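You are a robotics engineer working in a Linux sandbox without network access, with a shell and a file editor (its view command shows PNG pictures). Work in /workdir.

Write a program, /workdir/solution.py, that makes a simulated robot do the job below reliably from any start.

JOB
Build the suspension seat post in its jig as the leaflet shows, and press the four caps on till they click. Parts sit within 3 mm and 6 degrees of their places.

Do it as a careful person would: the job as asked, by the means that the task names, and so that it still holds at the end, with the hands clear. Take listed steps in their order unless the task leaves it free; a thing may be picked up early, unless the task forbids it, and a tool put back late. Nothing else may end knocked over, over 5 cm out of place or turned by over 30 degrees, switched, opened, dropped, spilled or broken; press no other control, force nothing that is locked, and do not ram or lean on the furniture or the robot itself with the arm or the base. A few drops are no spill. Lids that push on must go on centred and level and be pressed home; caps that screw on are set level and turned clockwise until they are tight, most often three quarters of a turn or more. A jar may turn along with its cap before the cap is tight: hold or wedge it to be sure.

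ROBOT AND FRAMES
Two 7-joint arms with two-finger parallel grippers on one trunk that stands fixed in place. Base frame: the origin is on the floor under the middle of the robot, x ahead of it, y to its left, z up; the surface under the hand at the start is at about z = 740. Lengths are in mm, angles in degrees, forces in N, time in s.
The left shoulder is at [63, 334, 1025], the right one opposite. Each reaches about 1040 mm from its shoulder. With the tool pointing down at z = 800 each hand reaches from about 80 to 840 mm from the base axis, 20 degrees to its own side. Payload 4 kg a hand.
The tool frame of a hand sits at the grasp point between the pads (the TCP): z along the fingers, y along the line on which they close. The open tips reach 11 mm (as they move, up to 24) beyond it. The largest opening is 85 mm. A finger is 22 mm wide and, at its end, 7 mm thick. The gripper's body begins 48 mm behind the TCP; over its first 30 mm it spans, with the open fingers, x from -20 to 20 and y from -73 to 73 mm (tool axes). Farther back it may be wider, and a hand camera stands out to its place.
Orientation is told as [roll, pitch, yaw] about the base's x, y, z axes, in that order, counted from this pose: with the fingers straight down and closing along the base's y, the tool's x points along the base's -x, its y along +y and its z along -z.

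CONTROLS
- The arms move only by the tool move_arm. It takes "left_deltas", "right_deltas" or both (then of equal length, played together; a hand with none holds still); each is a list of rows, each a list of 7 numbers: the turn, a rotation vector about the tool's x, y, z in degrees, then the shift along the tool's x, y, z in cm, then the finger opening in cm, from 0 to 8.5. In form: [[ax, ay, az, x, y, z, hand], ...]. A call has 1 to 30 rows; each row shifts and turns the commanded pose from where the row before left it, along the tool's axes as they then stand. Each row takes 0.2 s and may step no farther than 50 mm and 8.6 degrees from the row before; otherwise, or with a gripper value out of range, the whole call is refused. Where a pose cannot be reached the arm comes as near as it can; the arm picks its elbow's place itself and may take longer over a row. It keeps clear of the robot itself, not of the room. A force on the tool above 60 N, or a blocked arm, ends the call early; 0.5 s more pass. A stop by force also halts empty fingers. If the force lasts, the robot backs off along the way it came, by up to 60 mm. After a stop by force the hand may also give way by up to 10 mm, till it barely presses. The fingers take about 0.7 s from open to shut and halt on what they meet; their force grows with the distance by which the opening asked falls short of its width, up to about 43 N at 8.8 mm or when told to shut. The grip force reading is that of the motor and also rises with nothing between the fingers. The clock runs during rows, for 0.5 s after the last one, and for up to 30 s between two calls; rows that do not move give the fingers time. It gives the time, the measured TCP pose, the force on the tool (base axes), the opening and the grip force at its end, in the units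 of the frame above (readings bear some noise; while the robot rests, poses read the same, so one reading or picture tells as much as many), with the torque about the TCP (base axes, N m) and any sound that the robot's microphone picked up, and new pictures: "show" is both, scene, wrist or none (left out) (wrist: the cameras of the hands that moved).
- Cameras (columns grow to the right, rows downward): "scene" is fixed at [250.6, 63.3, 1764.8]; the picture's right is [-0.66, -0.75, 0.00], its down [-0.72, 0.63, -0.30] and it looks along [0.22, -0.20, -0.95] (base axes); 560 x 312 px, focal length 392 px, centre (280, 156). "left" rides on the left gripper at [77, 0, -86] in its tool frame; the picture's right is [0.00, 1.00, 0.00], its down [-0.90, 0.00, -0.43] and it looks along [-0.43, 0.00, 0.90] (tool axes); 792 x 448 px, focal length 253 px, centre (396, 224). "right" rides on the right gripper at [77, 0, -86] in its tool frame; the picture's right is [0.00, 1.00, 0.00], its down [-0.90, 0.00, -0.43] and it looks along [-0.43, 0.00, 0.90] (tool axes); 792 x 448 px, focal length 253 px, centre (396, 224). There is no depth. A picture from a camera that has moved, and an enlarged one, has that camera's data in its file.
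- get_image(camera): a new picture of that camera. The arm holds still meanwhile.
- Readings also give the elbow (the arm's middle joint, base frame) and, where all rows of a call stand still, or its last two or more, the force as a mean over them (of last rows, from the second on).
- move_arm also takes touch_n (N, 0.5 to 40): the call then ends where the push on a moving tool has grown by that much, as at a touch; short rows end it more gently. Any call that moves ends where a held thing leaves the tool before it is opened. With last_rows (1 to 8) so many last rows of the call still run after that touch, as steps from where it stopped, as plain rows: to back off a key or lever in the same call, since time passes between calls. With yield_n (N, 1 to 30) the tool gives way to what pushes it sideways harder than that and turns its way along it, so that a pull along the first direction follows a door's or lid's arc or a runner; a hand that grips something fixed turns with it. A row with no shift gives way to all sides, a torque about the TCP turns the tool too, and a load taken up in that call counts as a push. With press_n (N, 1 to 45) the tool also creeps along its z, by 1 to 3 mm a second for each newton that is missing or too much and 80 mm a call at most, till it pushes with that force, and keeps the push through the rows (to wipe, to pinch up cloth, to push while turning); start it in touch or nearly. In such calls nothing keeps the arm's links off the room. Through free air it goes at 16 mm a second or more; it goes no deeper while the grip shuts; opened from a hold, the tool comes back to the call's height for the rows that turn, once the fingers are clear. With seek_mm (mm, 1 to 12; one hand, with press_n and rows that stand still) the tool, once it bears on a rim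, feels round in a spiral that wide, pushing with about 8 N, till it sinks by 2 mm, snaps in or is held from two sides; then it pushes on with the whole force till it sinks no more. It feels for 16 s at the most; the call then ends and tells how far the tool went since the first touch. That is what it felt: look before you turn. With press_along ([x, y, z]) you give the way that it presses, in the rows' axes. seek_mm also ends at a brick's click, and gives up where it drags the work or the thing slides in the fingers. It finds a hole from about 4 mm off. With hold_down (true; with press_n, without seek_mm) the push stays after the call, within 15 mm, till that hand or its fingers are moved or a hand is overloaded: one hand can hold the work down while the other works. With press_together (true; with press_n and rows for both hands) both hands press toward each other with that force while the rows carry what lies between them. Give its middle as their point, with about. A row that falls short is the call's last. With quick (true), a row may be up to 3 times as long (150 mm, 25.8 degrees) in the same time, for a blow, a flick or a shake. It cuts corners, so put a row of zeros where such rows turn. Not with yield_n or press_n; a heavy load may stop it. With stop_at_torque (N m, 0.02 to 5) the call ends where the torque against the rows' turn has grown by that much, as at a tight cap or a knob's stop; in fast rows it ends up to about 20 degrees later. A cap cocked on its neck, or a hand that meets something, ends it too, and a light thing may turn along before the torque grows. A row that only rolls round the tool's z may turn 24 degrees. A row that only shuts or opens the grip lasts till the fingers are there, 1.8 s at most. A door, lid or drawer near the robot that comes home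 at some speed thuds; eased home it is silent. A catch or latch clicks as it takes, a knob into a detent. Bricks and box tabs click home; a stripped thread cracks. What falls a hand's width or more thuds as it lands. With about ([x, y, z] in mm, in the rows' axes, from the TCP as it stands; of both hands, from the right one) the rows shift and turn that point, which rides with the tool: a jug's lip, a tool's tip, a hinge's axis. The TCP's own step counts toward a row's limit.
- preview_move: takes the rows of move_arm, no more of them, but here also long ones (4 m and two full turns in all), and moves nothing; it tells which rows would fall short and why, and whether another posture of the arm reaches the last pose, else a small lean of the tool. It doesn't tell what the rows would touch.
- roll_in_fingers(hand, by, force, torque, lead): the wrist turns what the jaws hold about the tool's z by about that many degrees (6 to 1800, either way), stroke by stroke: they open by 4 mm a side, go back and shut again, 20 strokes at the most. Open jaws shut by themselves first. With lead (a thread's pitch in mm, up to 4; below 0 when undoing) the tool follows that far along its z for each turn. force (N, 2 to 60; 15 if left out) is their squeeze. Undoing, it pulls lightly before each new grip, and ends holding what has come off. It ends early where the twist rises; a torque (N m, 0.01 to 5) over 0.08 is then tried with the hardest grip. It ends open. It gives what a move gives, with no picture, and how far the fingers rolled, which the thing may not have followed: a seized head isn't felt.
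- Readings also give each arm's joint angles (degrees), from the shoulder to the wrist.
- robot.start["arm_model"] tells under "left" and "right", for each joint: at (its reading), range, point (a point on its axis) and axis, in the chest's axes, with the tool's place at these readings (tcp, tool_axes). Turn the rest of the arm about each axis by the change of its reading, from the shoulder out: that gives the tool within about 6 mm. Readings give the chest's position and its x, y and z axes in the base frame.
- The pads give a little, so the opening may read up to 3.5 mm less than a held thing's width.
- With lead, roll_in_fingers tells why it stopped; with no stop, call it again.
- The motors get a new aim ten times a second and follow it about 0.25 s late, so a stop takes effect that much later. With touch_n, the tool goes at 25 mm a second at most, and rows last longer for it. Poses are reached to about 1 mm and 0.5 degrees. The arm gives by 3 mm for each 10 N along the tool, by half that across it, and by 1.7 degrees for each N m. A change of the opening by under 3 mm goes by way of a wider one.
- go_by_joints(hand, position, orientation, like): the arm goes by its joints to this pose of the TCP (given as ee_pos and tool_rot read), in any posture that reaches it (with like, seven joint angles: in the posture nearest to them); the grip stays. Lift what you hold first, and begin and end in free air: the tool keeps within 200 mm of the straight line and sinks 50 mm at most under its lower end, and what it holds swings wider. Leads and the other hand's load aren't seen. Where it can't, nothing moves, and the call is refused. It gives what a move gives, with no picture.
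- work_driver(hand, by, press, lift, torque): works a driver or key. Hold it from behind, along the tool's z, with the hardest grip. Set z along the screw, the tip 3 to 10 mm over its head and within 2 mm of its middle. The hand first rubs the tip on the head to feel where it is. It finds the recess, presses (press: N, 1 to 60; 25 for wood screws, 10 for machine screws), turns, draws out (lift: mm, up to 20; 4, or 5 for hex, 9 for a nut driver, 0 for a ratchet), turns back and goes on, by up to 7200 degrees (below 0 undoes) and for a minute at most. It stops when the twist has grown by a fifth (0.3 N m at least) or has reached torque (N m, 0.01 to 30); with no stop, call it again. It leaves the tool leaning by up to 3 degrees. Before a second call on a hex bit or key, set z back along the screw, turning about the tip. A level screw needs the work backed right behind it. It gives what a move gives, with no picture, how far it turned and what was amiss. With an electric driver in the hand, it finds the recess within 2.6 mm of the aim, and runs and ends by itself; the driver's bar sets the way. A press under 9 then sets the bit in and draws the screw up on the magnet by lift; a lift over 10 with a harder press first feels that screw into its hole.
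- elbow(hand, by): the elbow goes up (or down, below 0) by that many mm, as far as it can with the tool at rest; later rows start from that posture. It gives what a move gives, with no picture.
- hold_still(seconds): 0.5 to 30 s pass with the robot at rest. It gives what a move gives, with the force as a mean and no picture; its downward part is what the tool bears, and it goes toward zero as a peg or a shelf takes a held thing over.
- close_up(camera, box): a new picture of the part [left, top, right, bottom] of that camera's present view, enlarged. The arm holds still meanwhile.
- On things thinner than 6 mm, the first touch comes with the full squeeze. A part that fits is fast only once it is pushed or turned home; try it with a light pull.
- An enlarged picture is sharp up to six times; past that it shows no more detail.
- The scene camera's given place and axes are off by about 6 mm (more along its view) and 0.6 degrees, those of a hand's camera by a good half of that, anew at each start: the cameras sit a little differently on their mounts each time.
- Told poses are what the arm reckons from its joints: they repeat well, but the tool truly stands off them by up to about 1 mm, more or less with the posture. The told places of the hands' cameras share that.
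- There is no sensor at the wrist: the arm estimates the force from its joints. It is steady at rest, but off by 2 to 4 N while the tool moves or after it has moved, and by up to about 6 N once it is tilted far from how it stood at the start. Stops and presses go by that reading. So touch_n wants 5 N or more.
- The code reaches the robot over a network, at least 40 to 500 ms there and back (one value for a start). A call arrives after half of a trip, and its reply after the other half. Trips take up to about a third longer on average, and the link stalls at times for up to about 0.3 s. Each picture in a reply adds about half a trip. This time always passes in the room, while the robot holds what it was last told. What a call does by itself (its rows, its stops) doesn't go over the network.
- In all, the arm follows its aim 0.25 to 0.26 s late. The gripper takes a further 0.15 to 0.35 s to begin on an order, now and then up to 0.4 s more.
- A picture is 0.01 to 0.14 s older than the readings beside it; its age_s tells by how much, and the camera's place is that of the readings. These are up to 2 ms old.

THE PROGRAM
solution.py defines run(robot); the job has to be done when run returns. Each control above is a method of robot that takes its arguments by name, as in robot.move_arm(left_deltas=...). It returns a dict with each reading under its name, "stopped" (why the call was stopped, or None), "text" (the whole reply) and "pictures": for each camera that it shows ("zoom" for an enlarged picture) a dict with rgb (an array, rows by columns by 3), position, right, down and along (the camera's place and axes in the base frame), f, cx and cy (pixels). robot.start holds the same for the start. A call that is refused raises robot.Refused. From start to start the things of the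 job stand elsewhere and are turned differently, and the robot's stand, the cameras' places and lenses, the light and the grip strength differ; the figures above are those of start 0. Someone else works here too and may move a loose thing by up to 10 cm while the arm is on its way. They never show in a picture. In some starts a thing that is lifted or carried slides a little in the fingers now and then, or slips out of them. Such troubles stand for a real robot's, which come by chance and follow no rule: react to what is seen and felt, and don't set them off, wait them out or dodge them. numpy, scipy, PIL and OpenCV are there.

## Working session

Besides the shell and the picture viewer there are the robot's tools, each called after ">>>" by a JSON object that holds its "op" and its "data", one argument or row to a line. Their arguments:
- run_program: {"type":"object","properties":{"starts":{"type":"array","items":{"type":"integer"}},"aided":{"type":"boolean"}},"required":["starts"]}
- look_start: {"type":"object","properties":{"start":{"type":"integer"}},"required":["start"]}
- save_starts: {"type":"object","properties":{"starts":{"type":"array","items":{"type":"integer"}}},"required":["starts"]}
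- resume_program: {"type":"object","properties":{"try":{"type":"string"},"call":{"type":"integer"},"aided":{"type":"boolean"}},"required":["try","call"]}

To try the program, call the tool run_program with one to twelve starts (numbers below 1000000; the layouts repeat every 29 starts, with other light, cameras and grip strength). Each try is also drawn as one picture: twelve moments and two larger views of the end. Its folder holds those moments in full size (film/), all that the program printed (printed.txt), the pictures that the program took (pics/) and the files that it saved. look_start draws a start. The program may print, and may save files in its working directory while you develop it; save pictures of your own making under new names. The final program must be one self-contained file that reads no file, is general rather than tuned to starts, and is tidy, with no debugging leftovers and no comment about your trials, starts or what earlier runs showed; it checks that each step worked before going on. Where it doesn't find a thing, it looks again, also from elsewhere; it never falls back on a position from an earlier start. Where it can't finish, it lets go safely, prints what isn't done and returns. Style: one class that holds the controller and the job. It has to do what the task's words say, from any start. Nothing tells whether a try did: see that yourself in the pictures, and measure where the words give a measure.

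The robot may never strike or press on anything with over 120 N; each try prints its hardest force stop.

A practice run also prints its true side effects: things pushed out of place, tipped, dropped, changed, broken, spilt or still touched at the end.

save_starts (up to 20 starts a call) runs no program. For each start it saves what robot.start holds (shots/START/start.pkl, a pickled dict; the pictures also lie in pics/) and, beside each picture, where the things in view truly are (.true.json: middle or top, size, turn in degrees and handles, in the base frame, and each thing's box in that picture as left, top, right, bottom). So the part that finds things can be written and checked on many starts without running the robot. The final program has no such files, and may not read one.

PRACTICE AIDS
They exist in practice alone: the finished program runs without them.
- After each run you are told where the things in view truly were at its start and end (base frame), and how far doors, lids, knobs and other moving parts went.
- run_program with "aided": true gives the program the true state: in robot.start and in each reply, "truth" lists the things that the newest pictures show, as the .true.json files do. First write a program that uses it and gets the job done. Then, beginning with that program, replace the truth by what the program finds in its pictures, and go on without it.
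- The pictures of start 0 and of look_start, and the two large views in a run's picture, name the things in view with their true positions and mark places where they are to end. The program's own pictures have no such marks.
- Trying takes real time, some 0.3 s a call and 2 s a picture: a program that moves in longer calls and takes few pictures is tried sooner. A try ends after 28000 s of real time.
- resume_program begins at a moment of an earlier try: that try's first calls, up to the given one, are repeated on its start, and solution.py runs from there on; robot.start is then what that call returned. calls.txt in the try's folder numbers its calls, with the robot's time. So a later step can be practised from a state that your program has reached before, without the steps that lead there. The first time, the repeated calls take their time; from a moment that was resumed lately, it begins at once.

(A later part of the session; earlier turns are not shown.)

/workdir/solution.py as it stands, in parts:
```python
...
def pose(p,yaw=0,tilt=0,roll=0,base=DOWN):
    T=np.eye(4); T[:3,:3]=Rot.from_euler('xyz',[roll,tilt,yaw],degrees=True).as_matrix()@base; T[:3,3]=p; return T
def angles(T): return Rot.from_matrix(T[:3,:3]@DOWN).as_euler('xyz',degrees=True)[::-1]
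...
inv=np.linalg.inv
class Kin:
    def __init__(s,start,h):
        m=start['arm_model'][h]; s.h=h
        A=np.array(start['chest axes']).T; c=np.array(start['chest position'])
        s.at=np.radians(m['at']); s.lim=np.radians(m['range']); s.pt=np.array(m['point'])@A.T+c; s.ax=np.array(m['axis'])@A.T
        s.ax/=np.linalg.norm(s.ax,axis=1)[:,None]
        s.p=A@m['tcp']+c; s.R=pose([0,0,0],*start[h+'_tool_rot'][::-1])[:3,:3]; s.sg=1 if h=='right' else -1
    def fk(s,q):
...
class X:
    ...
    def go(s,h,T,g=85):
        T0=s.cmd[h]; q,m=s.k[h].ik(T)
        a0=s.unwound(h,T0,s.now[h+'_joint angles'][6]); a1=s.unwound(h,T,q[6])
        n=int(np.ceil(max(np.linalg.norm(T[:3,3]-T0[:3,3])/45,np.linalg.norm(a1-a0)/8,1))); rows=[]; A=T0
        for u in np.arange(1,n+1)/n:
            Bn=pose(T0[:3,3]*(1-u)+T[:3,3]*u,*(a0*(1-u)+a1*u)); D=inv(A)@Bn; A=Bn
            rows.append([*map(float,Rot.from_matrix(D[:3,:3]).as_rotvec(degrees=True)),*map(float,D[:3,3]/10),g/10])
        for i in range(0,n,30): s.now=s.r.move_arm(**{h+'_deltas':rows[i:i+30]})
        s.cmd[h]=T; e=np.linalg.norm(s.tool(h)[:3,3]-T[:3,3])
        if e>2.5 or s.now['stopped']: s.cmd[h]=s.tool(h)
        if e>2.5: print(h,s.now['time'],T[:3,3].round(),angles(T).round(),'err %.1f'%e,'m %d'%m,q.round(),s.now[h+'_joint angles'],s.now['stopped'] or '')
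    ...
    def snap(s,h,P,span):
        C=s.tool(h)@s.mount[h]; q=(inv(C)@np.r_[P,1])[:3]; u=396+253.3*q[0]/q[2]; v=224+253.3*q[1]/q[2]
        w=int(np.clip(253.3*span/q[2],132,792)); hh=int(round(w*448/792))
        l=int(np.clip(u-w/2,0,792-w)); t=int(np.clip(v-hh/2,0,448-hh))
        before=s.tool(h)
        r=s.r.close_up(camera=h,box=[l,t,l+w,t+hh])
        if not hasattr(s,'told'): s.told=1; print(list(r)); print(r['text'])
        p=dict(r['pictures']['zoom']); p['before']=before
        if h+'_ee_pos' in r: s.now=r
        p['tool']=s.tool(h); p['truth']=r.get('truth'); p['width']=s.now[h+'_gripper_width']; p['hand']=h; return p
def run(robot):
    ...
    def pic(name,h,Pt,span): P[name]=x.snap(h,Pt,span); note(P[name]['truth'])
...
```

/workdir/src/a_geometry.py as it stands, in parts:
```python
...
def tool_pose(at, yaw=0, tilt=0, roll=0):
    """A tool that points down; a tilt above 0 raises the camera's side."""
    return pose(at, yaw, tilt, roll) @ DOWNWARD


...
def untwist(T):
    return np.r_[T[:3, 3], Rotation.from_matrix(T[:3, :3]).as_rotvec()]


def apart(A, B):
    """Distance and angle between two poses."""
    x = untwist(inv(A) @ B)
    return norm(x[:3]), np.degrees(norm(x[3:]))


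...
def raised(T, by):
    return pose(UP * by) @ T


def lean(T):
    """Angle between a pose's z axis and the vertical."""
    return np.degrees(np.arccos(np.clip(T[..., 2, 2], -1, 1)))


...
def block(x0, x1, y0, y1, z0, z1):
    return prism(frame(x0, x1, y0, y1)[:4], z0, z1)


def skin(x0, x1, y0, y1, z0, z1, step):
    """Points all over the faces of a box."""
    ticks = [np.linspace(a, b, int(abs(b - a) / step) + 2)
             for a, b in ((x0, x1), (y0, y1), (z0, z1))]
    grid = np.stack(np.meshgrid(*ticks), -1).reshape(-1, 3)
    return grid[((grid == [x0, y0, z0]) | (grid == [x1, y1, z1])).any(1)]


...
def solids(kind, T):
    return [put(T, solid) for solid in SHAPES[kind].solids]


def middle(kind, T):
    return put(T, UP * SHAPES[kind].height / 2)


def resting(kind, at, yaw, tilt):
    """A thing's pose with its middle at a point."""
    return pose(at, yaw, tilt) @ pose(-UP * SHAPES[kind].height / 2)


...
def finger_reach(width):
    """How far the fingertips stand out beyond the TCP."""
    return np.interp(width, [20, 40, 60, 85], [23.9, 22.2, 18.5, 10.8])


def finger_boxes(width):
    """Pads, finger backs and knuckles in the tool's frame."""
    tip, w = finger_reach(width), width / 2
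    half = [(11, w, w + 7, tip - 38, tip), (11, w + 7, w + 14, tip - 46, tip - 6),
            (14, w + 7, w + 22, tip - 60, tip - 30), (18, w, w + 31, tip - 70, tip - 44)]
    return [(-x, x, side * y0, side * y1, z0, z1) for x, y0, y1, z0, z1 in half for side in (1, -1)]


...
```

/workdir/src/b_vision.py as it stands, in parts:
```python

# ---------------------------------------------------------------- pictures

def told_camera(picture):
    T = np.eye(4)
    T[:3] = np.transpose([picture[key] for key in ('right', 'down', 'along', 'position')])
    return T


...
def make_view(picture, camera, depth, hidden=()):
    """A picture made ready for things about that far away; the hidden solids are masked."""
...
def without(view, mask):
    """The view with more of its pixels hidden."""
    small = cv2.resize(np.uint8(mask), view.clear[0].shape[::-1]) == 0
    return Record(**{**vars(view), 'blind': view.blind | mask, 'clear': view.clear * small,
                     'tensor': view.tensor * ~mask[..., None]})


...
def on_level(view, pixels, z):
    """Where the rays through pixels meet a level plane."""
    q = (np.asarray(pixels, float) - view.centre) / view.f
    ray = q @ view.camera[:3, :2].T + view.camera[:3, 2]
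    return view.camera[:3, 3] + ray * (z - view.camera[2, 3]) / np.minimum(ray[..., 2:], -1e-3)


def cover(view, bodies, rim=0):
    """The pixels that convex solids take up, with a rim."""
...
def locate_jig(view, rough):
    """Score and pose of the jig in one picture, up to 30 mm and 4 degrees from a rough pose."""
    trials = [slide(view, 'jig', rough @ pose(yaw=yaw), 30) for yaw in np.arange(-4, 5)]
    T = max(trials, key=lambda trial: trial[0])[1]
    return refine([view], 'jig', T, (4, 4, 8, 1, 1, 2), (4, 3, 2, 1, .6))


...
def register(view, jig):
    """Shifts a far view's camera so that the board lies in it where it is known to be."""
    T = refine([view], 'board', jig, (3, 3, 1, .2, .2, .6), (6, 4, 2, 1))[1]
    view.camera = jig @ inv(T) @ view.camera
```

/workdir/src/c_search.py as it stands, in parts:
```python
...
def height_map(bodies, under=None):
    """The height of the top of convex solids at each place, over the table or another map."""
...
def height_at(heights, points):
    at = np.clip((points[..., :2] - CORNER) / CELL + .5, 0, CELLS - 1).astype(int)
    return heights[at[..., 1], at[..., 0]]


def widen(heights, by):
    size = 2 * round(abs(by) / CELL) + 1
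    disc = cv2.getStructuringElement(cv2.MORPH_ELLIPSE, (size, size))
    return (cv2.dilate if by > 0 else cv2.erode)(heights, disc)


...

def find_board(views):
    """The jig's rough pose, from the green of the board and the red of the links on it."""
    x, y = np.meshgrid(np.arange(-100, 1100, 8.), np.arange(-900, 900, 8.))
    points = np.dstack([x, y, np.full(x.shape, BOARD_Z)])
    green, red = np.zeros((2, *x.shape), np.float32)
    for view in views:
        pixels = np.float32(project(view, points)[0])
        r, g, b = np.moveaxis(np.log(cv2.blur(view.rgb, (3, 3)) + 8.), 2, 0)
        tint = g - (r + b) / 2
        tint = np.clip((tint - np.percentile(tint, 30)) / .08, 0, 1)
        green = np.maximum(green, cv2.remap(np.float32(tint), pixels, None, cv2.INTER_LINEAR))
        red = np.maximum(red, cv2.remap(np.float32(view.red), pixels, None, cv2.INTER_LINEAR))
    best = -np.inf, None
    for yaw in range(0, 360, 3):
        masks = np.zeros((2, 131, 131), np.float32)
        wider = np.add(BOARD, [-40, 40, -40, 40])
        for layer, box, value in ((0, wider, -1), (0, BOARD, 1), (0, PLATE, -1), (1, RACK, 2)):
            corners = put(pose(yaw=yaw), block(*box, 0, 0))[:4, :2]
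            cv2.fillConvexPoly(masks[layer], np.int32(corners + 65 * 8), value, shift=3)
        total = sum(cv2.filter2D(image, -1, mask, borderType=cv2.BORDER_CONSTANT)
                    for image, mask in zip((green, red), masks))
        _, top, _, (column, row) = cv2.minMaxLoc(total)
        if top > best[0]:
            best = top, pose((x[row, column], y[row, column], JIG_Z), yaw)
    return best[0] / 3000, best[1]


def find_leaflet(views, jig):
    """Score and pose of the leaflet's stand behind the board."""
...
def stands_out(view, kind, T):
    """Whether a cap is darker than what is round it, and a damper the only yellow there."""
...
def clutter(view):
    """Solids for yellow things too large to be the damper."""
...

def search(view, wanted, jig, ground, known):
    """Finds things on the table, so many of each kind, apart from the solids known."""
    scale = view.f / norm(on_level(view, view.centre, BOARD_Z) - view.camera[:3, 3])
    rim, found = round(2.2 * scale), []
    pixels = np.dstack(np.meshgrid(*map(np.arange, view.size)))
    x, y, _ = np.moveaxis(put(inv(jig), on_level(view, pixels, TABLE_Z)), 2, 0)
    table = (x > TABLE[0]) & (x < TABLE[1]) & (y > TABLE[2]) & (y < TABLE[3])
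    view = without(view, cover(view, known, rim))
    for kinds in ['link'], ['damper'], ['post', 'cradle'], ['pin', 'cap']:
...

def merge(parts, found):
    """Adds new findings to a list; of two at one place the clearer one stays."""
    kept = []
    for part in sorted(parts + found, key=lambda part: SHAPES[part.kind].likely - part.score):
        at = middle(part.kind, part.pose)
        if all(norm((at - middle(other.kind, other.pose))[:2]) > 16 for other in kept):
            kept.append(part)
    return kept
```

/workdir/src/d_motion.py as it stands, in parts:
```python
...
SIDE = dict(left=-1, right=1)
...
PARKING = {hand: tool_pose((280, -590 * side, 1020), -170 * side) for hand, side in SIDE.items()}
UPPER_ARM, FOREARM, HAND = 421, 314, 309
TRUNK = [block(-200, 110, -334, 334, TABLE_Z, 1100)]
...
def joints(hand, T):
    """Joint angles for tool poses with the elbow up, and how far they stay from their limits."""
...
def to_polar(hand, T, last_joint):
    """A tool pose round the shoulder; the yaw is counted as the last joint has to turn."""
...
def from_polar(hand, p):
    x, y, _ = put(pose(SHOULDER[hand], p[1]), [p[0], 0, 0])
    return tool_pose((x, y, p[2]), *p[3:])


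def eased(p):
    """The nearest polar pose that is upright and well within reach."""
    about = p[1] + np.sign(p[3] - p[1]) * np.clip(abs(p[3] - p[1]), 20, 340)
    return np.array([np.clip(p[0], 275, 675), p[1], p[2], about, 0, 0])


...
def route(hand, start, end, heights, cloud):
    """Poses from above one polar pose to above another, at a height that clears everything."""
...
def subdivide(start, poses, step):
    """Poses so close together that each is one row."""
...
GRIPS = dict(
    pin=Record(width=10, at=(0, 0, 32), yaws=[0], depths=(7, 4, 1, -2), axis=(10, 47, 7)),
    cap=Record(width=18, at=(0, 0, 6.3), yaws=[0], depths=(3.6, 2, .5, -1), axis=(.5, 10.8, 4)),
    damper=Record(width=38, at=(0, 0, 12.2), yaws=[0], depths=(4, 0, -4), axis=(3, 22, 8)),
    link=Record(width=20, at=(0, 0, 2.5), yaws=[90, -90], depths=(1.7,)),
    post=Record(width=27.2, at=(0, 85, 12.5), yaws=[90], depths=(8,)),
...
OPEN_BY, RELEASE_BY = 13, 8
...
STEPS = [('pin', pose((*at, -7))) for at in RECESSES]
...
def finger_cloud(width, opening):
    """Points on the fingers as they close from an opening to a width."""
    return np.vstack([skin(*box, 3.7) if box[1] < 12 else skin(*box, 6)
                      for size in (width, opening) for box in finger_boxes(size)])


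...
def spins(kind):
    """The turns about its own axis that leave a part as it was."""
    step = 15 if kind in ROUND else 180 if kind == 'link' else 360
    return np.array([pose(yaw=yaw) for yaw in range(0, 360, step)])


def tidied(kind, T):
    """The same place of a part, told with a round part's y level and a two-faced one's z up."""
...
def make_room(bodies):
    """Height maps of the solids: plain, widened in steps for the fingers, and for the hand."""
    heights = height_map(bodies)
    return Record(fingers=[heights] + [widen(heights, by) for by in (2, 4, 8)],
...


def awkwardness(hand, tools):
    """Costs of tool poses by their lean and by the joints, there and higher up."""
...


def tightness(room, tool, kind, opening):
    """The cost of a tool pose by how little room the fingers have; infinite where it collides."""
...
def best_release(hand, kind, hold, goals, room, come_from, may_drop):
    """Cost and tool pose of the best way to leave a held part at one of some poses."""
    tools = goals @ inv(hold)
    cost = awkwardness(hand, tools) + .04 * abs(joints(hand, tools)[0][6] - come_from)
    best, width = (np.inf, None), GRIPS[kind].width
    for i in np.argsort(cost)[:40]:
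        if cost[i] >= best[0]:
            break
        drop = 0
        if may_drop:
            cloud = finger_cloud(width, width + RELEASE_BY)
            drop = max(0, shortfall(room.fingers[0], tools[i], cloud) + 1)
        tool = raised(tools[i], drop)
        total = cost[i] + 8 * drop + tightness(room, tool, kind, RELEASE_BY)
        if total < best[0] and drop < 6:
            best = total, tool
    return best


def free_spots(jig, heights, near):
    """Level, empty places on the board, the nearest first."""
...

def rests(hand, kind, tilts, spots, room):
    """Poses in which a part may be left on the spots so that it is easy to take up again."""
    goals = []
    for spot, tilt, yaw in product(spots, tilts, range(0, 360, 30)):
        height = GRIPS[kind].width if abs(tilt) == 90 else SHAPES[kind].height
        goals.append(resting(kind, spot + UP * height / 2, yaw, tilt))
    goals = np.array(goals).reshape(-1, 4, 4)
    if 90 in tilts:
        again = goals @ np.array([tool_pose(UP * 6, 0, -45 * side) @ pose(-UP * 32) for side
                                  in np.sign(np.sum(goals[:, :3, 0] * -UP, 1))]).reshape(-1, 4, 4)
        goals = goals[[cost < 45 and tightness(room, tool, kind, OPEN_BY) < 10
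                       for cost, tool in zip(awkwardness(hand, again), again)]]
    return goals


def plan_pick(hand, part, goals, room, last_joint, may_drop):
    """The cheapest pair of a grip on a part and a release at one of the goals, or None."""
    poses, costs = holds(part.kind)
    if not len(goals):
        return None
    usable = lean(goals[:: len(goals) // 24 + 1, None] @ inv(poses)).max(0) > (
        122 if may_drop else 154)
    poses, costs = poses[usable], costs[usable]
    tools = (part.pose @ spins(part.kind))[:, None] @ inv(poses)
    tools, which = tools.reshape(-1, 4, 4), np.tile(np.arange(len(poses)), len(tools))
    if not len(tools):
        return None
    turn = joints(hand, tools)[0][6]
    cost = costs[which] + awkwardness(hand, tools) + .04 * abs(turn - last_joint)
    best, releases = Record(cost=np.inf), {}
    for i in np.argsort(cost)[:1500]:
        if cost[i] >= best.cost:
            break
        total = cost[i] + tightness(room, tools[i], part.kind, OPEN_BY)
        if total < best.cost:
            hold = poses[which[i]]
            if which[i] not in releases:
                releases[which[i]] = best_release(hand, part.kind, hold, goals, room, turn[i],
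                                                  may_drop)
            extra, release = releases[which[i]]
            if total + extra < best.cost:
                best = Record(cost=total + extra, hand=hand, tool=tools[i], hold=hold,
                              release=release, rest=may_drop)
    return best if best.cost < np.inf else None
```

```bash
cd /workdir && python - <<'E'
p='/workdir/src/d_motion.py'; s=open(p).read()
i=s.index("def rests("); j=s.index("def plan_pick(")
s=s[:i]+'''def rests(hand, kind, on_side, spots, room):
    """Poses in which a part may be left on the spots so that it is easy to take up again."""
    if not on_side:
        return [pose(spot, yaw) for spot in spots for yaw in range(0, 360, 30)]
    goals = []
    for spot, yaw, side in product(spots, range(0, 360, 30), (1, -1)):
        again = tool_pose(spot + UP * 15, yaw, 45 * side) @ pose(-UP * 24)
        if awkwardness(hand, again[None]) < 42 and tightness(room, again, kind, OPEN_BY) < 10:
            goals.append(resting(kind, spot + UP * GRIPS[kind].width / 2, yaw, 90 * side))
    return goals


'''+s[j:]
i=s.index("    if not len(goals):"); j=s.index("    tools = (part.pose")
s=s[:i]+'''    goals = np.reshape(goals, (-1, 4, 4))
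    steep = np.max(-goals[:, 2, :3] @ poses[:, 2, :3].T, 0, initial=-1)
    usable = steep > np.cos(np.radians(58 if may_drop else 26))
    poses, costs = poses[usable], costs[usable]
'''+s[j:]
s=s.replace("    tools = goals @ inv(hold)\n","    tools = np.reshape(goals, (-1, 4, 4)) @ inv(hold)\n")
open(p,'w').write(s)
p='/workdir/src/b_vision.py'; s=open(p).read()
s+='''

def locate_held(view, kind, hold):
    """Score and pose, in the tool's frame, of a part that may have slid between the pads."""
    pinch = put(hold, GRIPS[kind].at)
    fits = []
    for x, z, tilt in product((0, 4, -4), (0, 4, 8, -4), (0, 10, -10, 20, -20)):
        start = view.tool @ pose(pinch + [x, 0, z], 0, tilt) @ pose(-pinch) @ hold
        score, T = refine([view], kind, start, (2, .5, 2, .7, 4, .7), (3, 1.5, .7), view.tool)
        slid, turn = apart(view.tool @ hold, T)
        fits.append((score - .004 * slid - .002 * turn, score, inv(view.tool) @ T))
    return max(fits, key=lambda fit: fit[0])[1:]
'''
open(p,'w').write(s)
E
cat > src/e_job.py <<'E'


# ---------------------------------------------------------------- the job

class SeatPostBuilder:
    """Controls the arms and builds the post. A step that goes wrong raises RuntimeError."""

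    def __init__(self, robot):
        self.robot = robot
        self.now = robot.start
        self.opening = dict.fromkeys(SIDE, 85.)
        self.lens = {hand: robot.start['pictures'][hand] for hand in SIDE}
        self.mount = {hand: inv(self.tool(hand)) @ told_camera(self.lens[hand]) for hand in SIDE}
        self.jig = {}          # the jig's pose as each arm reckons it
        self.hand = None       # the arm at work; the other one is parked
        self.held = None       # the part in its fingers
        self.leaflet = None
        self.clutter = []
        self.loose = []        # parts seen lying about
        self.refuted = []      # sightings that a close look did not bear out
        self.built = {}        # poses of the parts in the jig, by step
        self.clicked = False

    # ------------------------------------------------------------ moving

    def tool(self, hand=None):
        hand = hand or self.hand
        return tool_pose(self.now[hand + '_ee_pos'], *self.now[hand + '_tool_rot'][::-1])

    def width(self):
        return self.now[self.hand + '_gripper_width']

    def last_joint(self, hand):
        return self.now[hand + '_joint angles'][6]

    def send(self, steps, **options):
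        """One move of the arm at work, given as small twists in the tool's frame."""
        opening = self.opening[self.hand] / 10
        rows = [[*map(float, np.r_[np.degrees(x[3:]), x[:3] / 10, opening])] for x in steps]
        self.now = self.robot.move_arm(**{self.hand + '_deltas': rows}, **options)
        heard = [line for line in self.now['text'].splitlines() if line.startswith('heard')]
        self.clicked |= any(word in line for line in heard for word in ('snap', 'click'))
        if self.held and self.width() < GRIPS[self.held.kind].width - 6:
            part, self.held = self.held, None
            part.pose = self.tool() @ part.hold
            self.loose.append(Record(kind=part.kind, pose=part.pose, score=1, lost=True))
            raise RuntimeError(f'the {part.kind} slipped out of the fingers')
        if self.now['stopped'] and not options:
            raise RuntimeError(f'the arm was stopped: {self.now["stopped"]}')

    def follow(self, poses, step=None, **options):
        """Moves the tool through poses; with options it may stop short of the last."""
        while poses:
            path = [self.tool()] + subdivide(self.tool(), poses, step or (33 if self.held else 45))
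            self.send([untwist(inv(a) @ b) for a, b in zip(path[:30], path[1:])], **options)
            poses = [] if self.now['stopped'] else path[31:]

    def reach(self, poses):
        """Follows poses through free air and makes sure that the tool is at the last one."""
        self.follow(poses)
        shift, turn = apart(self.tool(), poses[-1])
        if shift > 12 or turn > 6:
            raise RuntimeError('the arm does not reach its aim')
        if shift > .7 or turn > .5:
            self.follow(poses[-1:])

    def travel(self, T, exact=True):
        """Goes over all that stands in the way to a pose, or if not exact, to as low as is safe."""
        cloud = [HAND_SKIN, finger_cloud(20, round(max(20, self.opening[self.hand], self.width())))]
        if self.held:
            cloud += solids(self.held.kind, self.held.hold)
        start = to_polar(self.hand, self.tool(), self.last_joint(self.hand))
        end = to_polar(self.hand, T, joints(self.hand, T)[0][6])
        heights = widen(height_map(self.obstacles()), 14) + 17
        self.reach(route(self.hand, start, end, heights, np.vstack(cloud)) + [T] * exact)

    def lower(self, T, step, force):
        """Goes down to a pose until it touches; tells how far above it the tool stopped."""
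        self.follow([T], step, touch_n=force)
        return self.tool()[2, 3] - T[2, 3]

    def press(self, force, **options):
        down = [*map(float, -self.tool()[2, :3])]
        self.send(np.zeros((5, 6)), press_n=force, press_along=down, **options)

    def set_fingers(self, opening):
        self.opening[self.hand] = opening
        self.send(np.zeros((1, 6)))

    def let_go(self):
        width, self.held = self.width(), None
        self.set_fingers(min(85, width + RELEASE_BY + 1))

    def use(self, hand):
        """Makes an arm the one at work, after parking the other."""
        if self.hand not in (hand, None):
            self.travel(PARKING[self.hand])
        self.hand = hand

    def unfold(self):
        """Brings both arms from any posture to their parking places, elbows up."""
        waiting = ['right', 'left']
        for hand in waiting * 2:
            T = PARKING[hand]
            try:
                if hand in waiting:
                    self.now = self.robot.go_by_joints(
                        hand=hand, position=T[:3, 3].tolist(), like=joints(hand, T)[0].tolist(),
                        orientation=angles(T @ DOWNWARD)[::-1].tolist())
                    waiting.remove(hand)
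            except self.robot.Refused:
                continue
        for self.hand in waiting:
            self.travel(PARKING[self.hand])

    # ------------------------------------------------------------ what is where

    def frame(self):
        return self.jig.get(self.hand, next(iter(self.jig.values())))

    def assembly(self):
        return [body for step in self.built
                for body in solids(STEPS[step][0], self.frame() @ STEPS[step][1])]

    def fixed(self):
        return [put(self.frame(), body) for body in SLABS + FIXTURES] + self.assembly()

    def obstacles(self, but=None):
        bodies = self.fixed() + self.clutter if self.jig else []
        bodies += [body for part in self.loose if part is not but and not part.lost
                   for body in solids(part.kind, part.pose)]
        return bodies + (solids('leaflet', self.leaflet) if self.leaflet is not None else [])

    def ground(self):
        return widen(height_map(self.fixed()), -2)

    def missing(self, kind):
        return NEEDED[kind] - sum(STEPS[step][0] == kind for step in self.built)

    # ------------------------------------------------------------ looking

    def picture(self, at, span):
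        """A view from the working hand, enlarged to so many mm round a point."""
        lens, tool = self.lens[self.hand], self.tool()
        camera, size = tool @ self.mount[self.hand], np.array(np.shape(lens['rgb'])[1::-1])
        q = put(inv(camera), at)
        box = np.round(size * np.clip(lens['f'] * span / q[2] / size[0], 1 / 6, 1))
        corner = np.array([lens['cx'], lens['cy']]) + lens['f'] * q[:2] / q[2] - box / 2
        corner = np.clip(np.round(corner), 0, size - box)
        reply = self.robot.close_up(camera=self.hand, box=[*map(int, np.r_[corner, corner + box])])
        fingers = [put(tool, block(*part)) for part in finger_boxes(self.width())]
        view = make_view(reply['pictures']['zoom'], camera, q[2], fingers)
        view.tool, view.hand = tool, self.hand
        return view

    def look_from(self, at, yaw, height, slant, span):
        """Brings the camera to a height over a point, set back by a slant, and takes a picture."""
        T = tool_pose(put(pose(at, yaw), [height * np.tan(np.radians(slant)) - 77, 0, height - 86]),
                      yaw)
        polar = eased(to_polar(self.hand, T, joints(self.hand, T)[0][6]))
        self.travel(from_polar(self.hand, polar), exact=False)
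        return self.picture(at, span)

    def find_board(self):
        """The jig's rough pose: from the first pictures, or else from others, taken higher up."""
        views = [make_view(picture, told_camera(picture), 400)
                 for picture in self.robot.start['pictures'].values()]
        for hand in ('left', 'right', None):
            score, jig = find_board(views)
            if score > .7:
                return jig
            if hand:
                self.use(hand)
                yaw = -90 * SIDE[hand]
                views.append(self.look_from((450, -200 * SIDE[hand], TABLE_Z), yaw, 460, 10, 2000))
        raise RuntimeError('the work board is not to be seen')

    def sweep(self, hand, height=400, shift=0, turn=0):
        """Pictures of this arm's half of the table, from its far end to the jig."""
        self.use(hand)
        jig, side = self.frame(), -SIDE[hand]
        return [self.look_from(put(jig, [80 + shift, 22 + side * y, -14]),
                               angles(jig)[0] + side * (90 + turn), height, 9, 570)
                for y in (400, 240, 80)]

    def calibrate(self, far_view):
        """Finds the hand camera's true place, and the jig's, from five views of the jig."""
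        hand, side = self.hand, -SIDE[self.hand]
        score, T = locate_jig(far_view, self.frame())
        sightings = [(far_view, T)] if score > .45 else []
        jig = pose((*T[:2, 3], JIG_Z), angles(T)[0]) if sightings else self.frame()
        swing = to_polar(hand, jig, 0)[1]
        for yaw, height, slant in (100, 200, 20), (180, 260, 25), (180, 170, 8), (260, 200, 20):
            view = self.look_from(jig[:3, 3], swing + side * yaw, height, slant, height * 1.25)
            score, T = locate_jig(view, jig)
            sightings += [(view, T)] if score > .45 else []
        if len(sightings) < 3:
            raise RuntimeError('the jig is not to be seen clearly')
        self.mount[hand], self.jig[hand] = calibrate(sightings, self.mount[hand], jig)

    def get_ready(self):
        """Finds the jig, the leaflet's stand and the parts."""
        self.unfold()
        self.jig = dict(rough=self.find_board())
        views, wide = [], []
        for hand in ('left', 'right'):
            views += self.sweep(hand)
            wide.append(self.picture(self.frame()[:3, 3], 5000))
            self.calibrate(views[-1])
            self.jig.pop('rough', None)
        for view in views + wide:
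            view.camera = view.tool @ self.mount[view.hand]
        score, leaflet = find_leaflet(wide, self.frame())
        self.leaflet = leaflet if score > .4 else None
        self.take_stock(views)

    def take_stock(self, views):
        """Searches pictures for the parts that are not known for sure, the large ones first."""
        ground = self.ground()
        for view in views:
            register(view, self.jig[view.hand])
            self.clutter += clutter(view)
        for kinds, view in product(SEARCH_ORDER, views):
            sure = [part for part in self.loose if not part.lost
                    and part.score > SHAPES[part.kind].likely + .25 * (part.kind in ROUND)]
            known = self.assembly() + [body for part in sure for body in solids(part.kind, part.pose)]
            if self.leaflet is not None:
                known += solids('leaflet', refine([view], 'leaflet', self.leaflet,
                                                  (3, 3, .3, .1, .1, .5), (6, 3, 2))[1])
            kinds = [kind for kind in kinds
                     if sum(part.kind == kind for part in sure) < self.missing(kind)]
            found = search(view, kinds, self.jig[view.hand], ground, known) if kinds else []
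            self.loose = merge(self.loose, [part for part in found if part.score > .6 or all(
                norm(middle(part.kind, part.pose) - at) > 12 for at in self.refuted)])
        self.loose = [part for i, part in enumerate(self.loose) if part.score > .6 or sum(
            other.kind == part.kind for other in self.loose[:i]) < self.missing(part.kind)]

    def find(self, kind):
        """The loose parts of a kind; where there is none, it searches, ever more widely."""
        for lost in [part for part in self.loose if part.lost]:
            self.loose.remove(lost)
            self.search_near(middle(lost.kind, lost.pose))
        other = 'left' if self.hand == 'right' else 'right'
        for how in (400, 0, 0), (330, 50, 25), (330, -50, -25), None:
            for hand in (self.hand, other):
                parts = [part for part in self.loose if part.kind == kind]
                if parts:
                    return parts
                if how:
                    self.take_stock(self.sweep(hand, *how))
        raise RuntimeError(f'no loose {kind} is to be found')

    def search_near(self, at):
        """Looks anew at the surroundings of a point, from two sides."""
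        at = np.r_[at[:2], BOARD_Z]
        swing = to_polar(self.hand, pose(at), 0)[1]
        self.loose = [part for part in self.loose
                      if norm((middle(part.kind, part.pose) - at)[:2]) > 110 or part.kind == 'post']
        self.take_stock([self.look_from(at, swing - SIDE[self.hand] * yaw, 290, 14, 480)
                         for yaw in (110, 200)])

    def inspect(self, part, grip):
        """Measures a loose part from close by, and from two sides unless it stands plainly."""
        kind, ground = part.kind, self.ground()
        at, yaw = middle(kind, part.pose), angles(grip @ DOWNWARD)[0]
        span, radius = 4 * SHAPES[kind].span + 70, SHAPES[kind].span / 2 + 12
        height = {'pin': 205, 'post': 215}.get(kind, 190)
        views = [self.look_from(at, yaw, height, 5 if kind == 'post' else 21, span)]
        score, T = best_fit(views, kind, at, radius, ground)
        around = height_at(ground, middle(kind, T if score else part.pose) + SURROUNDINGS)
        plain = lean(T) < 2 and (np.ptp(around) < 3 or kind not in ROUND) if score else False
        if not plain or score < SHAPES[kind].likely + .15:
            turn = -70 * SIDE[self.hand] * (1 if self.last_joint(self.hand) * 1 > 0 else -1)
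            views.append(self.look_from(at, yaw + turn, height, 21, span))
            score, T = max((best_fit(order, kind, at, radius, ground)
                            for order in (views, views[::-1])), key=lambda fit: fit[0])
        if score < SHAPES[kind].likely + .08 or not stands_out(views[0], kind, T):
            self.refuted.append(at)
            part.lost = True
            raise RuntimeError(f'the {kind} is not where it was seen')
        part.pose, part.score = tidied(kind, T), max(score, .7)

    # ------------------------------------------------------------ handling

    def plan(self, part, place):
        """The best grip for bringing a part to its place, or for turning it up on the way."""
        bodies = self.obstacles(but=part)
        room, kind = make_room(bodies + TRUNK), part.kind
        part.pose = tidied(kind, part.pose)
        spots = free_spots(self.frame(), room.fingers[0], middle(kind, part.pose))
        best = None
        for detour in (0, 70, 140) if kind in ROUND else (0,):
            for hand in SIDE:
                extra = detour + 15 * (hand != self.hand)
                if best and best.cost < extra + 20 or detour == 140 and lean(part.pose) < 100:
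                    continue
                goals = (rests(hand, kind, detour == 140, spots, room) if detour
                         else self.jig[hand] @ place @ spins(kind))
                plan = plan_pick(hand, part, goals, room, self.last_joint(hand), detour > 0)
                if plan and (not best or plan.cost + extra < best.cost):
                    best, plan.cost = plan, plan.cost + extra
        return best

    def take(self, part, plan):
        """Closes the fingers on a loose part."""
        grip = GRIPS[part.kind]
        self.opening[self.hand] = grip.width + OPEN_BY
        self.travel(raised(plan.tool, 42))
        gap = self.lower(plan.tool, 5, 8)
        if gap > 2.5:
            raise RuntimeError(f'the fingers met something above the {part.kind}')
        if self.now['stopped']:
            self.follow([raised(self.tool(), .8)])
        self.set_fingers(0)
        if not -4 < self.width() - grip.width < 2.5:
            self.let_go()
            raise RuntimeError(f'the fingers did not close on the {part.kind}')
        hold = inv(self.tool()) @ plan.tool @ plan.hold
        self.loose.remove(part)
        self.held = Record(kind=part.kind, hold=pose((hold - plan.hold)[:3, 3] * [1, 0, 1]) @ plan.hold)

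    def line_up(self, goal):
        """Carries the held part to just above a pose and measures how it sits in the fingers."""
        held = self.held
        outline = np.vstack(solids(held.kind, goal))
        clear = np.max(height_at(widen(height_map(self.obstacles()), 6), outline) - outline[:, 2])
        self.travel(raised(goal @ inv(held.hold), clear + 14))
        span = 2 * SHAPES[held.kind].span + 115
        view = self.picture(middle(held.kind, self.tool() @ held.hold), span)
        score, hold = locate_held(view, held.kind, held.hold)
        if score > .25:
            held.hold = hold
        return view, clear + 6

    def set_down(self, goal):
        """Leaves the held part on the board."""
        held = self.held
        self.line_up(goal)
        tool = goal @ inv(held.hold)
        self.reach([raised(tool, 12)])
        self.lower(raised(tool, -3), 2, 6)
        if self.now['stopped']:
            self.follow([raised(self.tool(), .5)])
        self.let_go()
        self.loose.append(Record(kind=held.kind, pose=goal, score=1, lost=False))
        self.follow([raised(self.tool(), 45)], 15)

    def insert(self, step, goal):
        """Lowers the held part into its place, and lets go once it is down."""
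        kind = self.held.kind
        for attempt in range(3):
            view, clear = self.line_up(goal)
            hidden = self.assembly() + solids(kind, view.tool @ self.held.hold)
            jig = refine([without(view, cover(view, hidden, 4))], 'jig', self.frame(),
                         (.5, .5, .2, .02, .02, .25), (1.5, .8))[1]
            tool = jig @ inv(self.frame()) @ goal @ inv(self.held.hold)
            self.reach([raised(tool, clear)])
            self.clicked = False
            gap = self.lower(raised(tool, -5), 3, 7) - 5
            if gap > 3.5 and attempt and not self.clicked:
                self.press(12, seek_mm=4)
            elif kind == 'cap' and gap < 6:
                self.press(25)
            gap = self.tool()[2, 3] - tool[2, 3]
            if gap < 3.5 or self.clicked:
                self.let_go()
                self.built[step] = goal
                return
            self.follow([raised(self.tool(), clear + 8 - gap)], 6)
        raise RuntimeError(f'the {kind} does not go into its place')

    def press_cap(self, goal):
        """Pushes on a cap with the shut fingertips."""
        yaw = angles(self.tool() @ DOWNWARD)[0]
        tool = tool_pose(put(goal, UP * (SHAPES['cap'].height + finger_reach(0))), yaw)
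        self.travel(raised(tool, 14))
        self.set_fingers(0)
        self.lower(raised(tool, -3), 2, 6)
        self.press(40)

    def is_seated(self, step):
        """Looks whether a part lies in its place."""
        kind, place = STEPS[step]
        goal = self.frame() @ place
        self.travel(raised(self.tool(), 62), exact=False)
        view = self.picture(middle(kind, goal), 4 * SHAPES[kind].span + 70)
        score, T = refine([view], kind, goal, (1, 1, .5, 1, 1, 1))
        return score > .25 and norm(middle(kind, T) - middle(kind, goal)) < 3

    def advance(self, step):
        """Takes a part for a step, and either fits it or turns it up for the next try."""
        kind, place = STEPS[step]
        for part in self.find(kind):
            plan = self.plan(part, place)
            if plan:
                break
        self.use(plan.hand if plan else self.hand)
        self.inspect(part, plan.tool if plan else self.tool())
        hand, plan = self.hand, self.plan(part, place)
        if not plan:
            raise RuntimeError(f'the fingers have no room at the {kind}')
        if plan.hand != hand:
            self.use(plan.hand)
            self.inspect(part, plan.tool)
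            plan = self.plan(part, place)
            if not plan or plan.hand != self.hand:
                return
        self.take(part, plan)
        if plan.rest:
            return self.set_down(plan.release @ plan.hold)
        self.insert(step, plan.release @ plan.hold)
        if kind == 'cap' and not self.clicked:
            self.press_cap(self.built[step])
        if not (self.is_seated(step) or self.clicked):
            self.loose.append(Record(kind=kind, pose=self.built.pop(step), score=1, lost=True))
            raise RuntimeError(f'the {kind} is not in its place')

    def free_hand(self):
        """Sets down what the hand holds, if it can on a free spot, and lifts the hand."""
        if self.held:
            kind, room = self.held.kind, make_room(self.obstacles() + TRUNK)
            spots = free_spots(self.frame(), room.fingers[0], self.tool()[:3, 3])
            goals = rests(self.hand, kind, False, spots, room)
            tool = best_release(self.hand, kind, self.held.hold, goals, room, 0, True)[1]
            if tool is not None:
                self.set_down(tool @ self.held.hold)
        self.follow([raised(self.tool(), 30)], 15)

    def build(self):
        self.get_ready()
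        for step in range(len(STEPS)):
            for _ in range(10):
                try:
                    if self.held:
                        self.free_hand()
                    self.advance(step)
                except (RuntimeError, self.robot.Refused) as trouble:
                    print(f'Step {step + 1}: {trouble}.')
                if step in self.built:
                    break
            else:
                raise RuntimeError(f'the {STEPS[step][0]} could not be fitted')

    def run(self):
        try:
            self.build()
            print('The seat post is built and its four caps are on.')
        except (RuntimeError, self.robot.Refused) as trouble:
            left = ', '.join(kind for step, (kind, _) in enumerate(STEPS) if step not in self.built)
            print(f'Not finished: {trouble}. Still to be fitted: {left}.')
        try:
            if self.held:
                self.free_hand()
            self.use(None)
        except (RuntimeError, self.robot.Refused) as trouble:
            print(f'The arm is not parked: {trouble}.')


def run(robot):
    SeatPostBuilder(robot).run()
E
python - <<'E'
p='/workdir/src/c_search.py'; s=open(p).read()
i=s.index("def search("); j=s.index("def merge(")
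s=s[:i]+'''def search(view, kinds, jig, ground, known):
    """Finds things of like kinds on the table, apart from the solids known."""
    scale = view.f / norm(on_level(view, view.centre, BOARD_Z) - view.camera[:3, 3])
    rim, size, found = round(2.2 * scale), int(SHAPES[kinds[-1]].span * scale), []
    pixels = np.dstack(np.meshgrid(*map(np.arange, view.size)))
    x, y, _ = np.moveaxis(put(inv(jig), on_level(view, pixels, TABLE_Z)), 2, 0)
    table = (x > TABLE[0]) & (x < TABLE[1]) & (y > TABLE[2]) & (y < TABLE[3])
    lines = cover(view, [put(jig, body) for body in RIMS + FIXTURES], rim)
    lines |= cover(view, clutter(view), 2 * rim)
    view = without(view, cover(view, known, rim) | lines & (kinds[0] in ('pin', 'cap')))
    edges = view.grey & ~lines & (cv2.resize(np.max(view.clear, 0), tuple(view.size)) > .45)
    mask = {'link': view.red, 'damper': view.yellow}.get(kinds[0], edges) & table & ~view.blind
    mass = cv2.GaussianBlur(np.float32(mask), (0, 0), size / 3)
    for _ in range(20):
        _, top, _, seed = cv2.minMaxLoc(mass * ~view.blind)
        if top < .1:
            break
        cv2.circle(mass, seed, size, 0, -1)
        at = on_level(view, seed, height_at(ground, on_level(view, seed, BOARD_Z)) + 8)
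        fits = []
        for kind in kinds:
            score, T = best_fit([view], kind, at, SHAPES[kind].span + 5, ground)
            if score > SHAPES[kind].likely and stands_out(view, kind, T):
                fits.append(Record(kind=kind, pose=T, score=score, lost=False))
        if fits:
            found.append(max(fits, key=lambda part: part.score - SHAPES[part.kind].likely))
            view = without(view, cover(view, solids(found[-1].kind, found[-1].pose), rim))
    return found


'''+s[j:]
s=s.replace("def find_board(","SEARCH_ORDER = ['link'], ['damper'], ['post', 'cradle'], ['pin', 'cap']\nSURROUNDINGS = skin(-20, 20, -20, 20, 0, 0, 4)\n\n\ndef find_board(",1)
open(p,'w').write(s)
E
cat > dev/debug.py <<'E'


# ======== development only ========
import pickle as _pk, time as _time, traceback as _tb
_K={'pivot pin':'pin','pin cap':'cap','rubber damper':'damper','red link':'link','seat post':'post','saddle cradle':'cradle'}
_B=SeatPostBuilder; _LOG=open('log.txt','w'); _V=[]; _TR=[None]
def _l(*a): print(*a,file=_LOG,flush=True)
def _f(T): return '%s %s'%(T[:3,3].round(1),angles(T).round(1))
def _err(kind,T):
    if not _TR[0] or T is None: return ''
    c=put(T,{'post':[0,115.5,12.5],'cradle':[0,6.5,12.5]}.get(kind,UP*SHAPES[kind].height/2))
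    L=[(norm(c-t['centre']),t) for t in _TR[0] if _K.get(t['name'])==kind]
    if not L: return 'notruth'
    d,t=min(L,key=lambda r:r[0]); return 'ERR %s tilt %.0f/%s'%((c-t['centre']-[0,0,.5]).round(1),lean(T),t['tilt'])
class _R:
    def __init__(s,r): s.r=r; s.start=r.start; s.Refused=r.Refused
    def __getattr__(s,n):
        def f(**k):
            out=getattr(s.r,n)(**k)
            if n=='close_up': _TR[0]=out.get('truth'); s.pic=out['pictures']['zoom']
            if n=='move_arm':
                h='left' if 'left_deltas' in k else 'right'; o={a:b for a,b in k.items() if 'deltas' not in a and a!='press_along'}
                ex=[l for l in out['text'].split('\n') if l and not l.startswith(('left_','right_','time','chest','stopped'))]
                if o or ex or out['stopped']: _l('     mv',out['time'],o,out[h+'_ee_pos'],'F',out[h+'_contact_force'],'w',out[h+'_gripper_width'],(out['stopped'] or '')[:60],str(ex)[:200] if ex else '')
            return out
        return f
def _wrap(name,after):
    g=getattr(_B,name)
    def f(self,*a,**k):
        t=_time.process_time()
        try: r=g(self,*a,**k)
        except RuntimeError as e:
            _l('  !!',name,self.now['time'],e); raise
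        after(self,r,*a,**k); return r
    setattr(_B,name,f)
def _pic(s,v,at,span):
    p={k:x for k,x in s.robot.pic.items() if k!='rgb'}; p['jpg']=cv2.imencode('.png',v.rgb)[1]
    v.n=len(_V); _V.append(dict(pic=p,camera=v.camera.copy(),tool=v.tool,hand=v.hand,width=s.width(),at=np.array(at),truth=_TR[0],time=s.now['time'],fits=[],built=dict(s.built),jig=dict(s.jig)))
_wrap('picture',_pic)
_wrap('calibrate',lambda s,r,v:_l('cal',s.hand,s.now['time'],_f(s.jig[s.hand])))
_wrap('take_stock',lambda s,r,v:_l('stock',s.now['time'],'pic',len(_V),' '.join('%s%d%s/%d'%(p.kind,p.score*100,middle(p.kind,p.pose).round().astype(int),lean(p.pose)) for p in s.loose)))
_wrap('plan',lambda s,r,p,pl:_l('  plan',p.kind,_f(p.pose),'->',r and '%s cost %.0f rest %s pick %s put %s'%(r.hand,r.cost,r.rest,angles(r.tool@DOWNWARD).round(),angles(r.release@DOWNWARD).round())))
def _ins(s,r,p,g): _l('  inspect',p.kind,'pic',len(_V)-1,'%.2f'%_S[0],_f(p.pose),_err(p.kind,p.pose)); _V[-1]['fits'].append((p.kind,p.pose))
_wrap('inspect',_ins)
_wrap('take',lambda s,r,p,pl:_l('  took',s.now['time'],s.width(),_f(s.held.hold)))
_wrap('insert',lambda s,r,st,g:_l('DONE step',st,STEPS[st][0],s.now['time'],'click' if s.clicked else '','cpu %.0f'%_time.process_time()))
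_wrap('is_seated',lambda s,r,st:_l('  seated',r,'pic',len(_V)-1,'%.2f'%_S[1],_err(STEPS[st][0],s.frame()@STEPS[st][1])))
for _n in ('reach','set_down','find','search_near'): _wrap(_n,lambda *a,**k:0)
_S=[0,0]; _bf=best_fit; _lh=locate_held; _rf=refine
def best_fit(*a): r=_bf(*a); _S[0]=r[0]; return r
def refine(*a,**k): r=_rf(*a,**k); _S[1]=r[0]; return r
def locate_held(v,kind,hold):
    r=_lh(v,kind,hold); c=UP*SHAPES[kind].height/2
    _l('  held',kind,'pic',v.n,'%.2f'%r[0],'shift',(put(r[1],c)-put(hold,c)).round(1),'turn',np.degrees(untwist(r[1]@inv(hold))[3:]).round(1),_err(kind,v.tool@r[1]),'prior',_err(kind,v.tool@hold))
    _V[v.n]['fits']+=[(kind,v.tool@r[1])]; _V[v.n]['hold']=hold; return r
def run(robot):
    np.set_printoptions(suppress=True,linewidth=200)
    try: _B(_R(robot)).run()
    except Exception: _l(_tb.format_exc()); print(_tb.format_exc()[-700:])
    _pk.dump(_V,open('views.pkl','wb'))
E
cat > dev/mk.sh <<'E'
cd /workdir; if [ "$1" = clean ]; then cat src/[a-z]_*.py > solution.py; else cat src/[a-z]_*.py dev/debug.py > solution.py; fi; python -m py_compile solution.py && wc -l solution.py
E
sh dev/mk.sh; grep -rh "heard" runs/009_start1/printed.txt | head -3; python -m pyflakes solution.py 2>&1 | head
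```

```text
1432 solution.py
l t 378.9 want [370.8  46.1 826. ] got [372.0, 45.3, 830.6] [0.1, 0.0, 90.1] F [1.0, -0.7, 0.2] w 18.0 41.3 STOP stopped in row 8 (left hand): the force on the tool changed by as much ['heard: snap']
l t 417.0 want [418.8  46.1 826. ] got [419.3, 46.0, 829.1] [0.0, 0.1, 90.1] F [1.5, -2.0, -0.4] w 18.0 40.7 STOP stopped in row 8 (left hand): the force on the tool changed by as much ['heard: snap']
python3.13: No module named pyflakes
```

```bash
cd /workdir && python - <<'E'
p='/workdir/src/d_motion.py'; s=open(p).read()
s=s.replace("    return np.array([np.clip(p[0], 275, 675), p[1], p[2], about, 0, 0])","    far = np.sqrt(708 ** 2 - (max(p[2], 880) + HAND - 1025) ** 2)\n    return np.array([np.clip(p[0], 275, far), p[1], p[2], about, 0, 0])")
open(p,'w').write(s)
E
sh dev/mk.sh
```

```text
1433 solution.py
```

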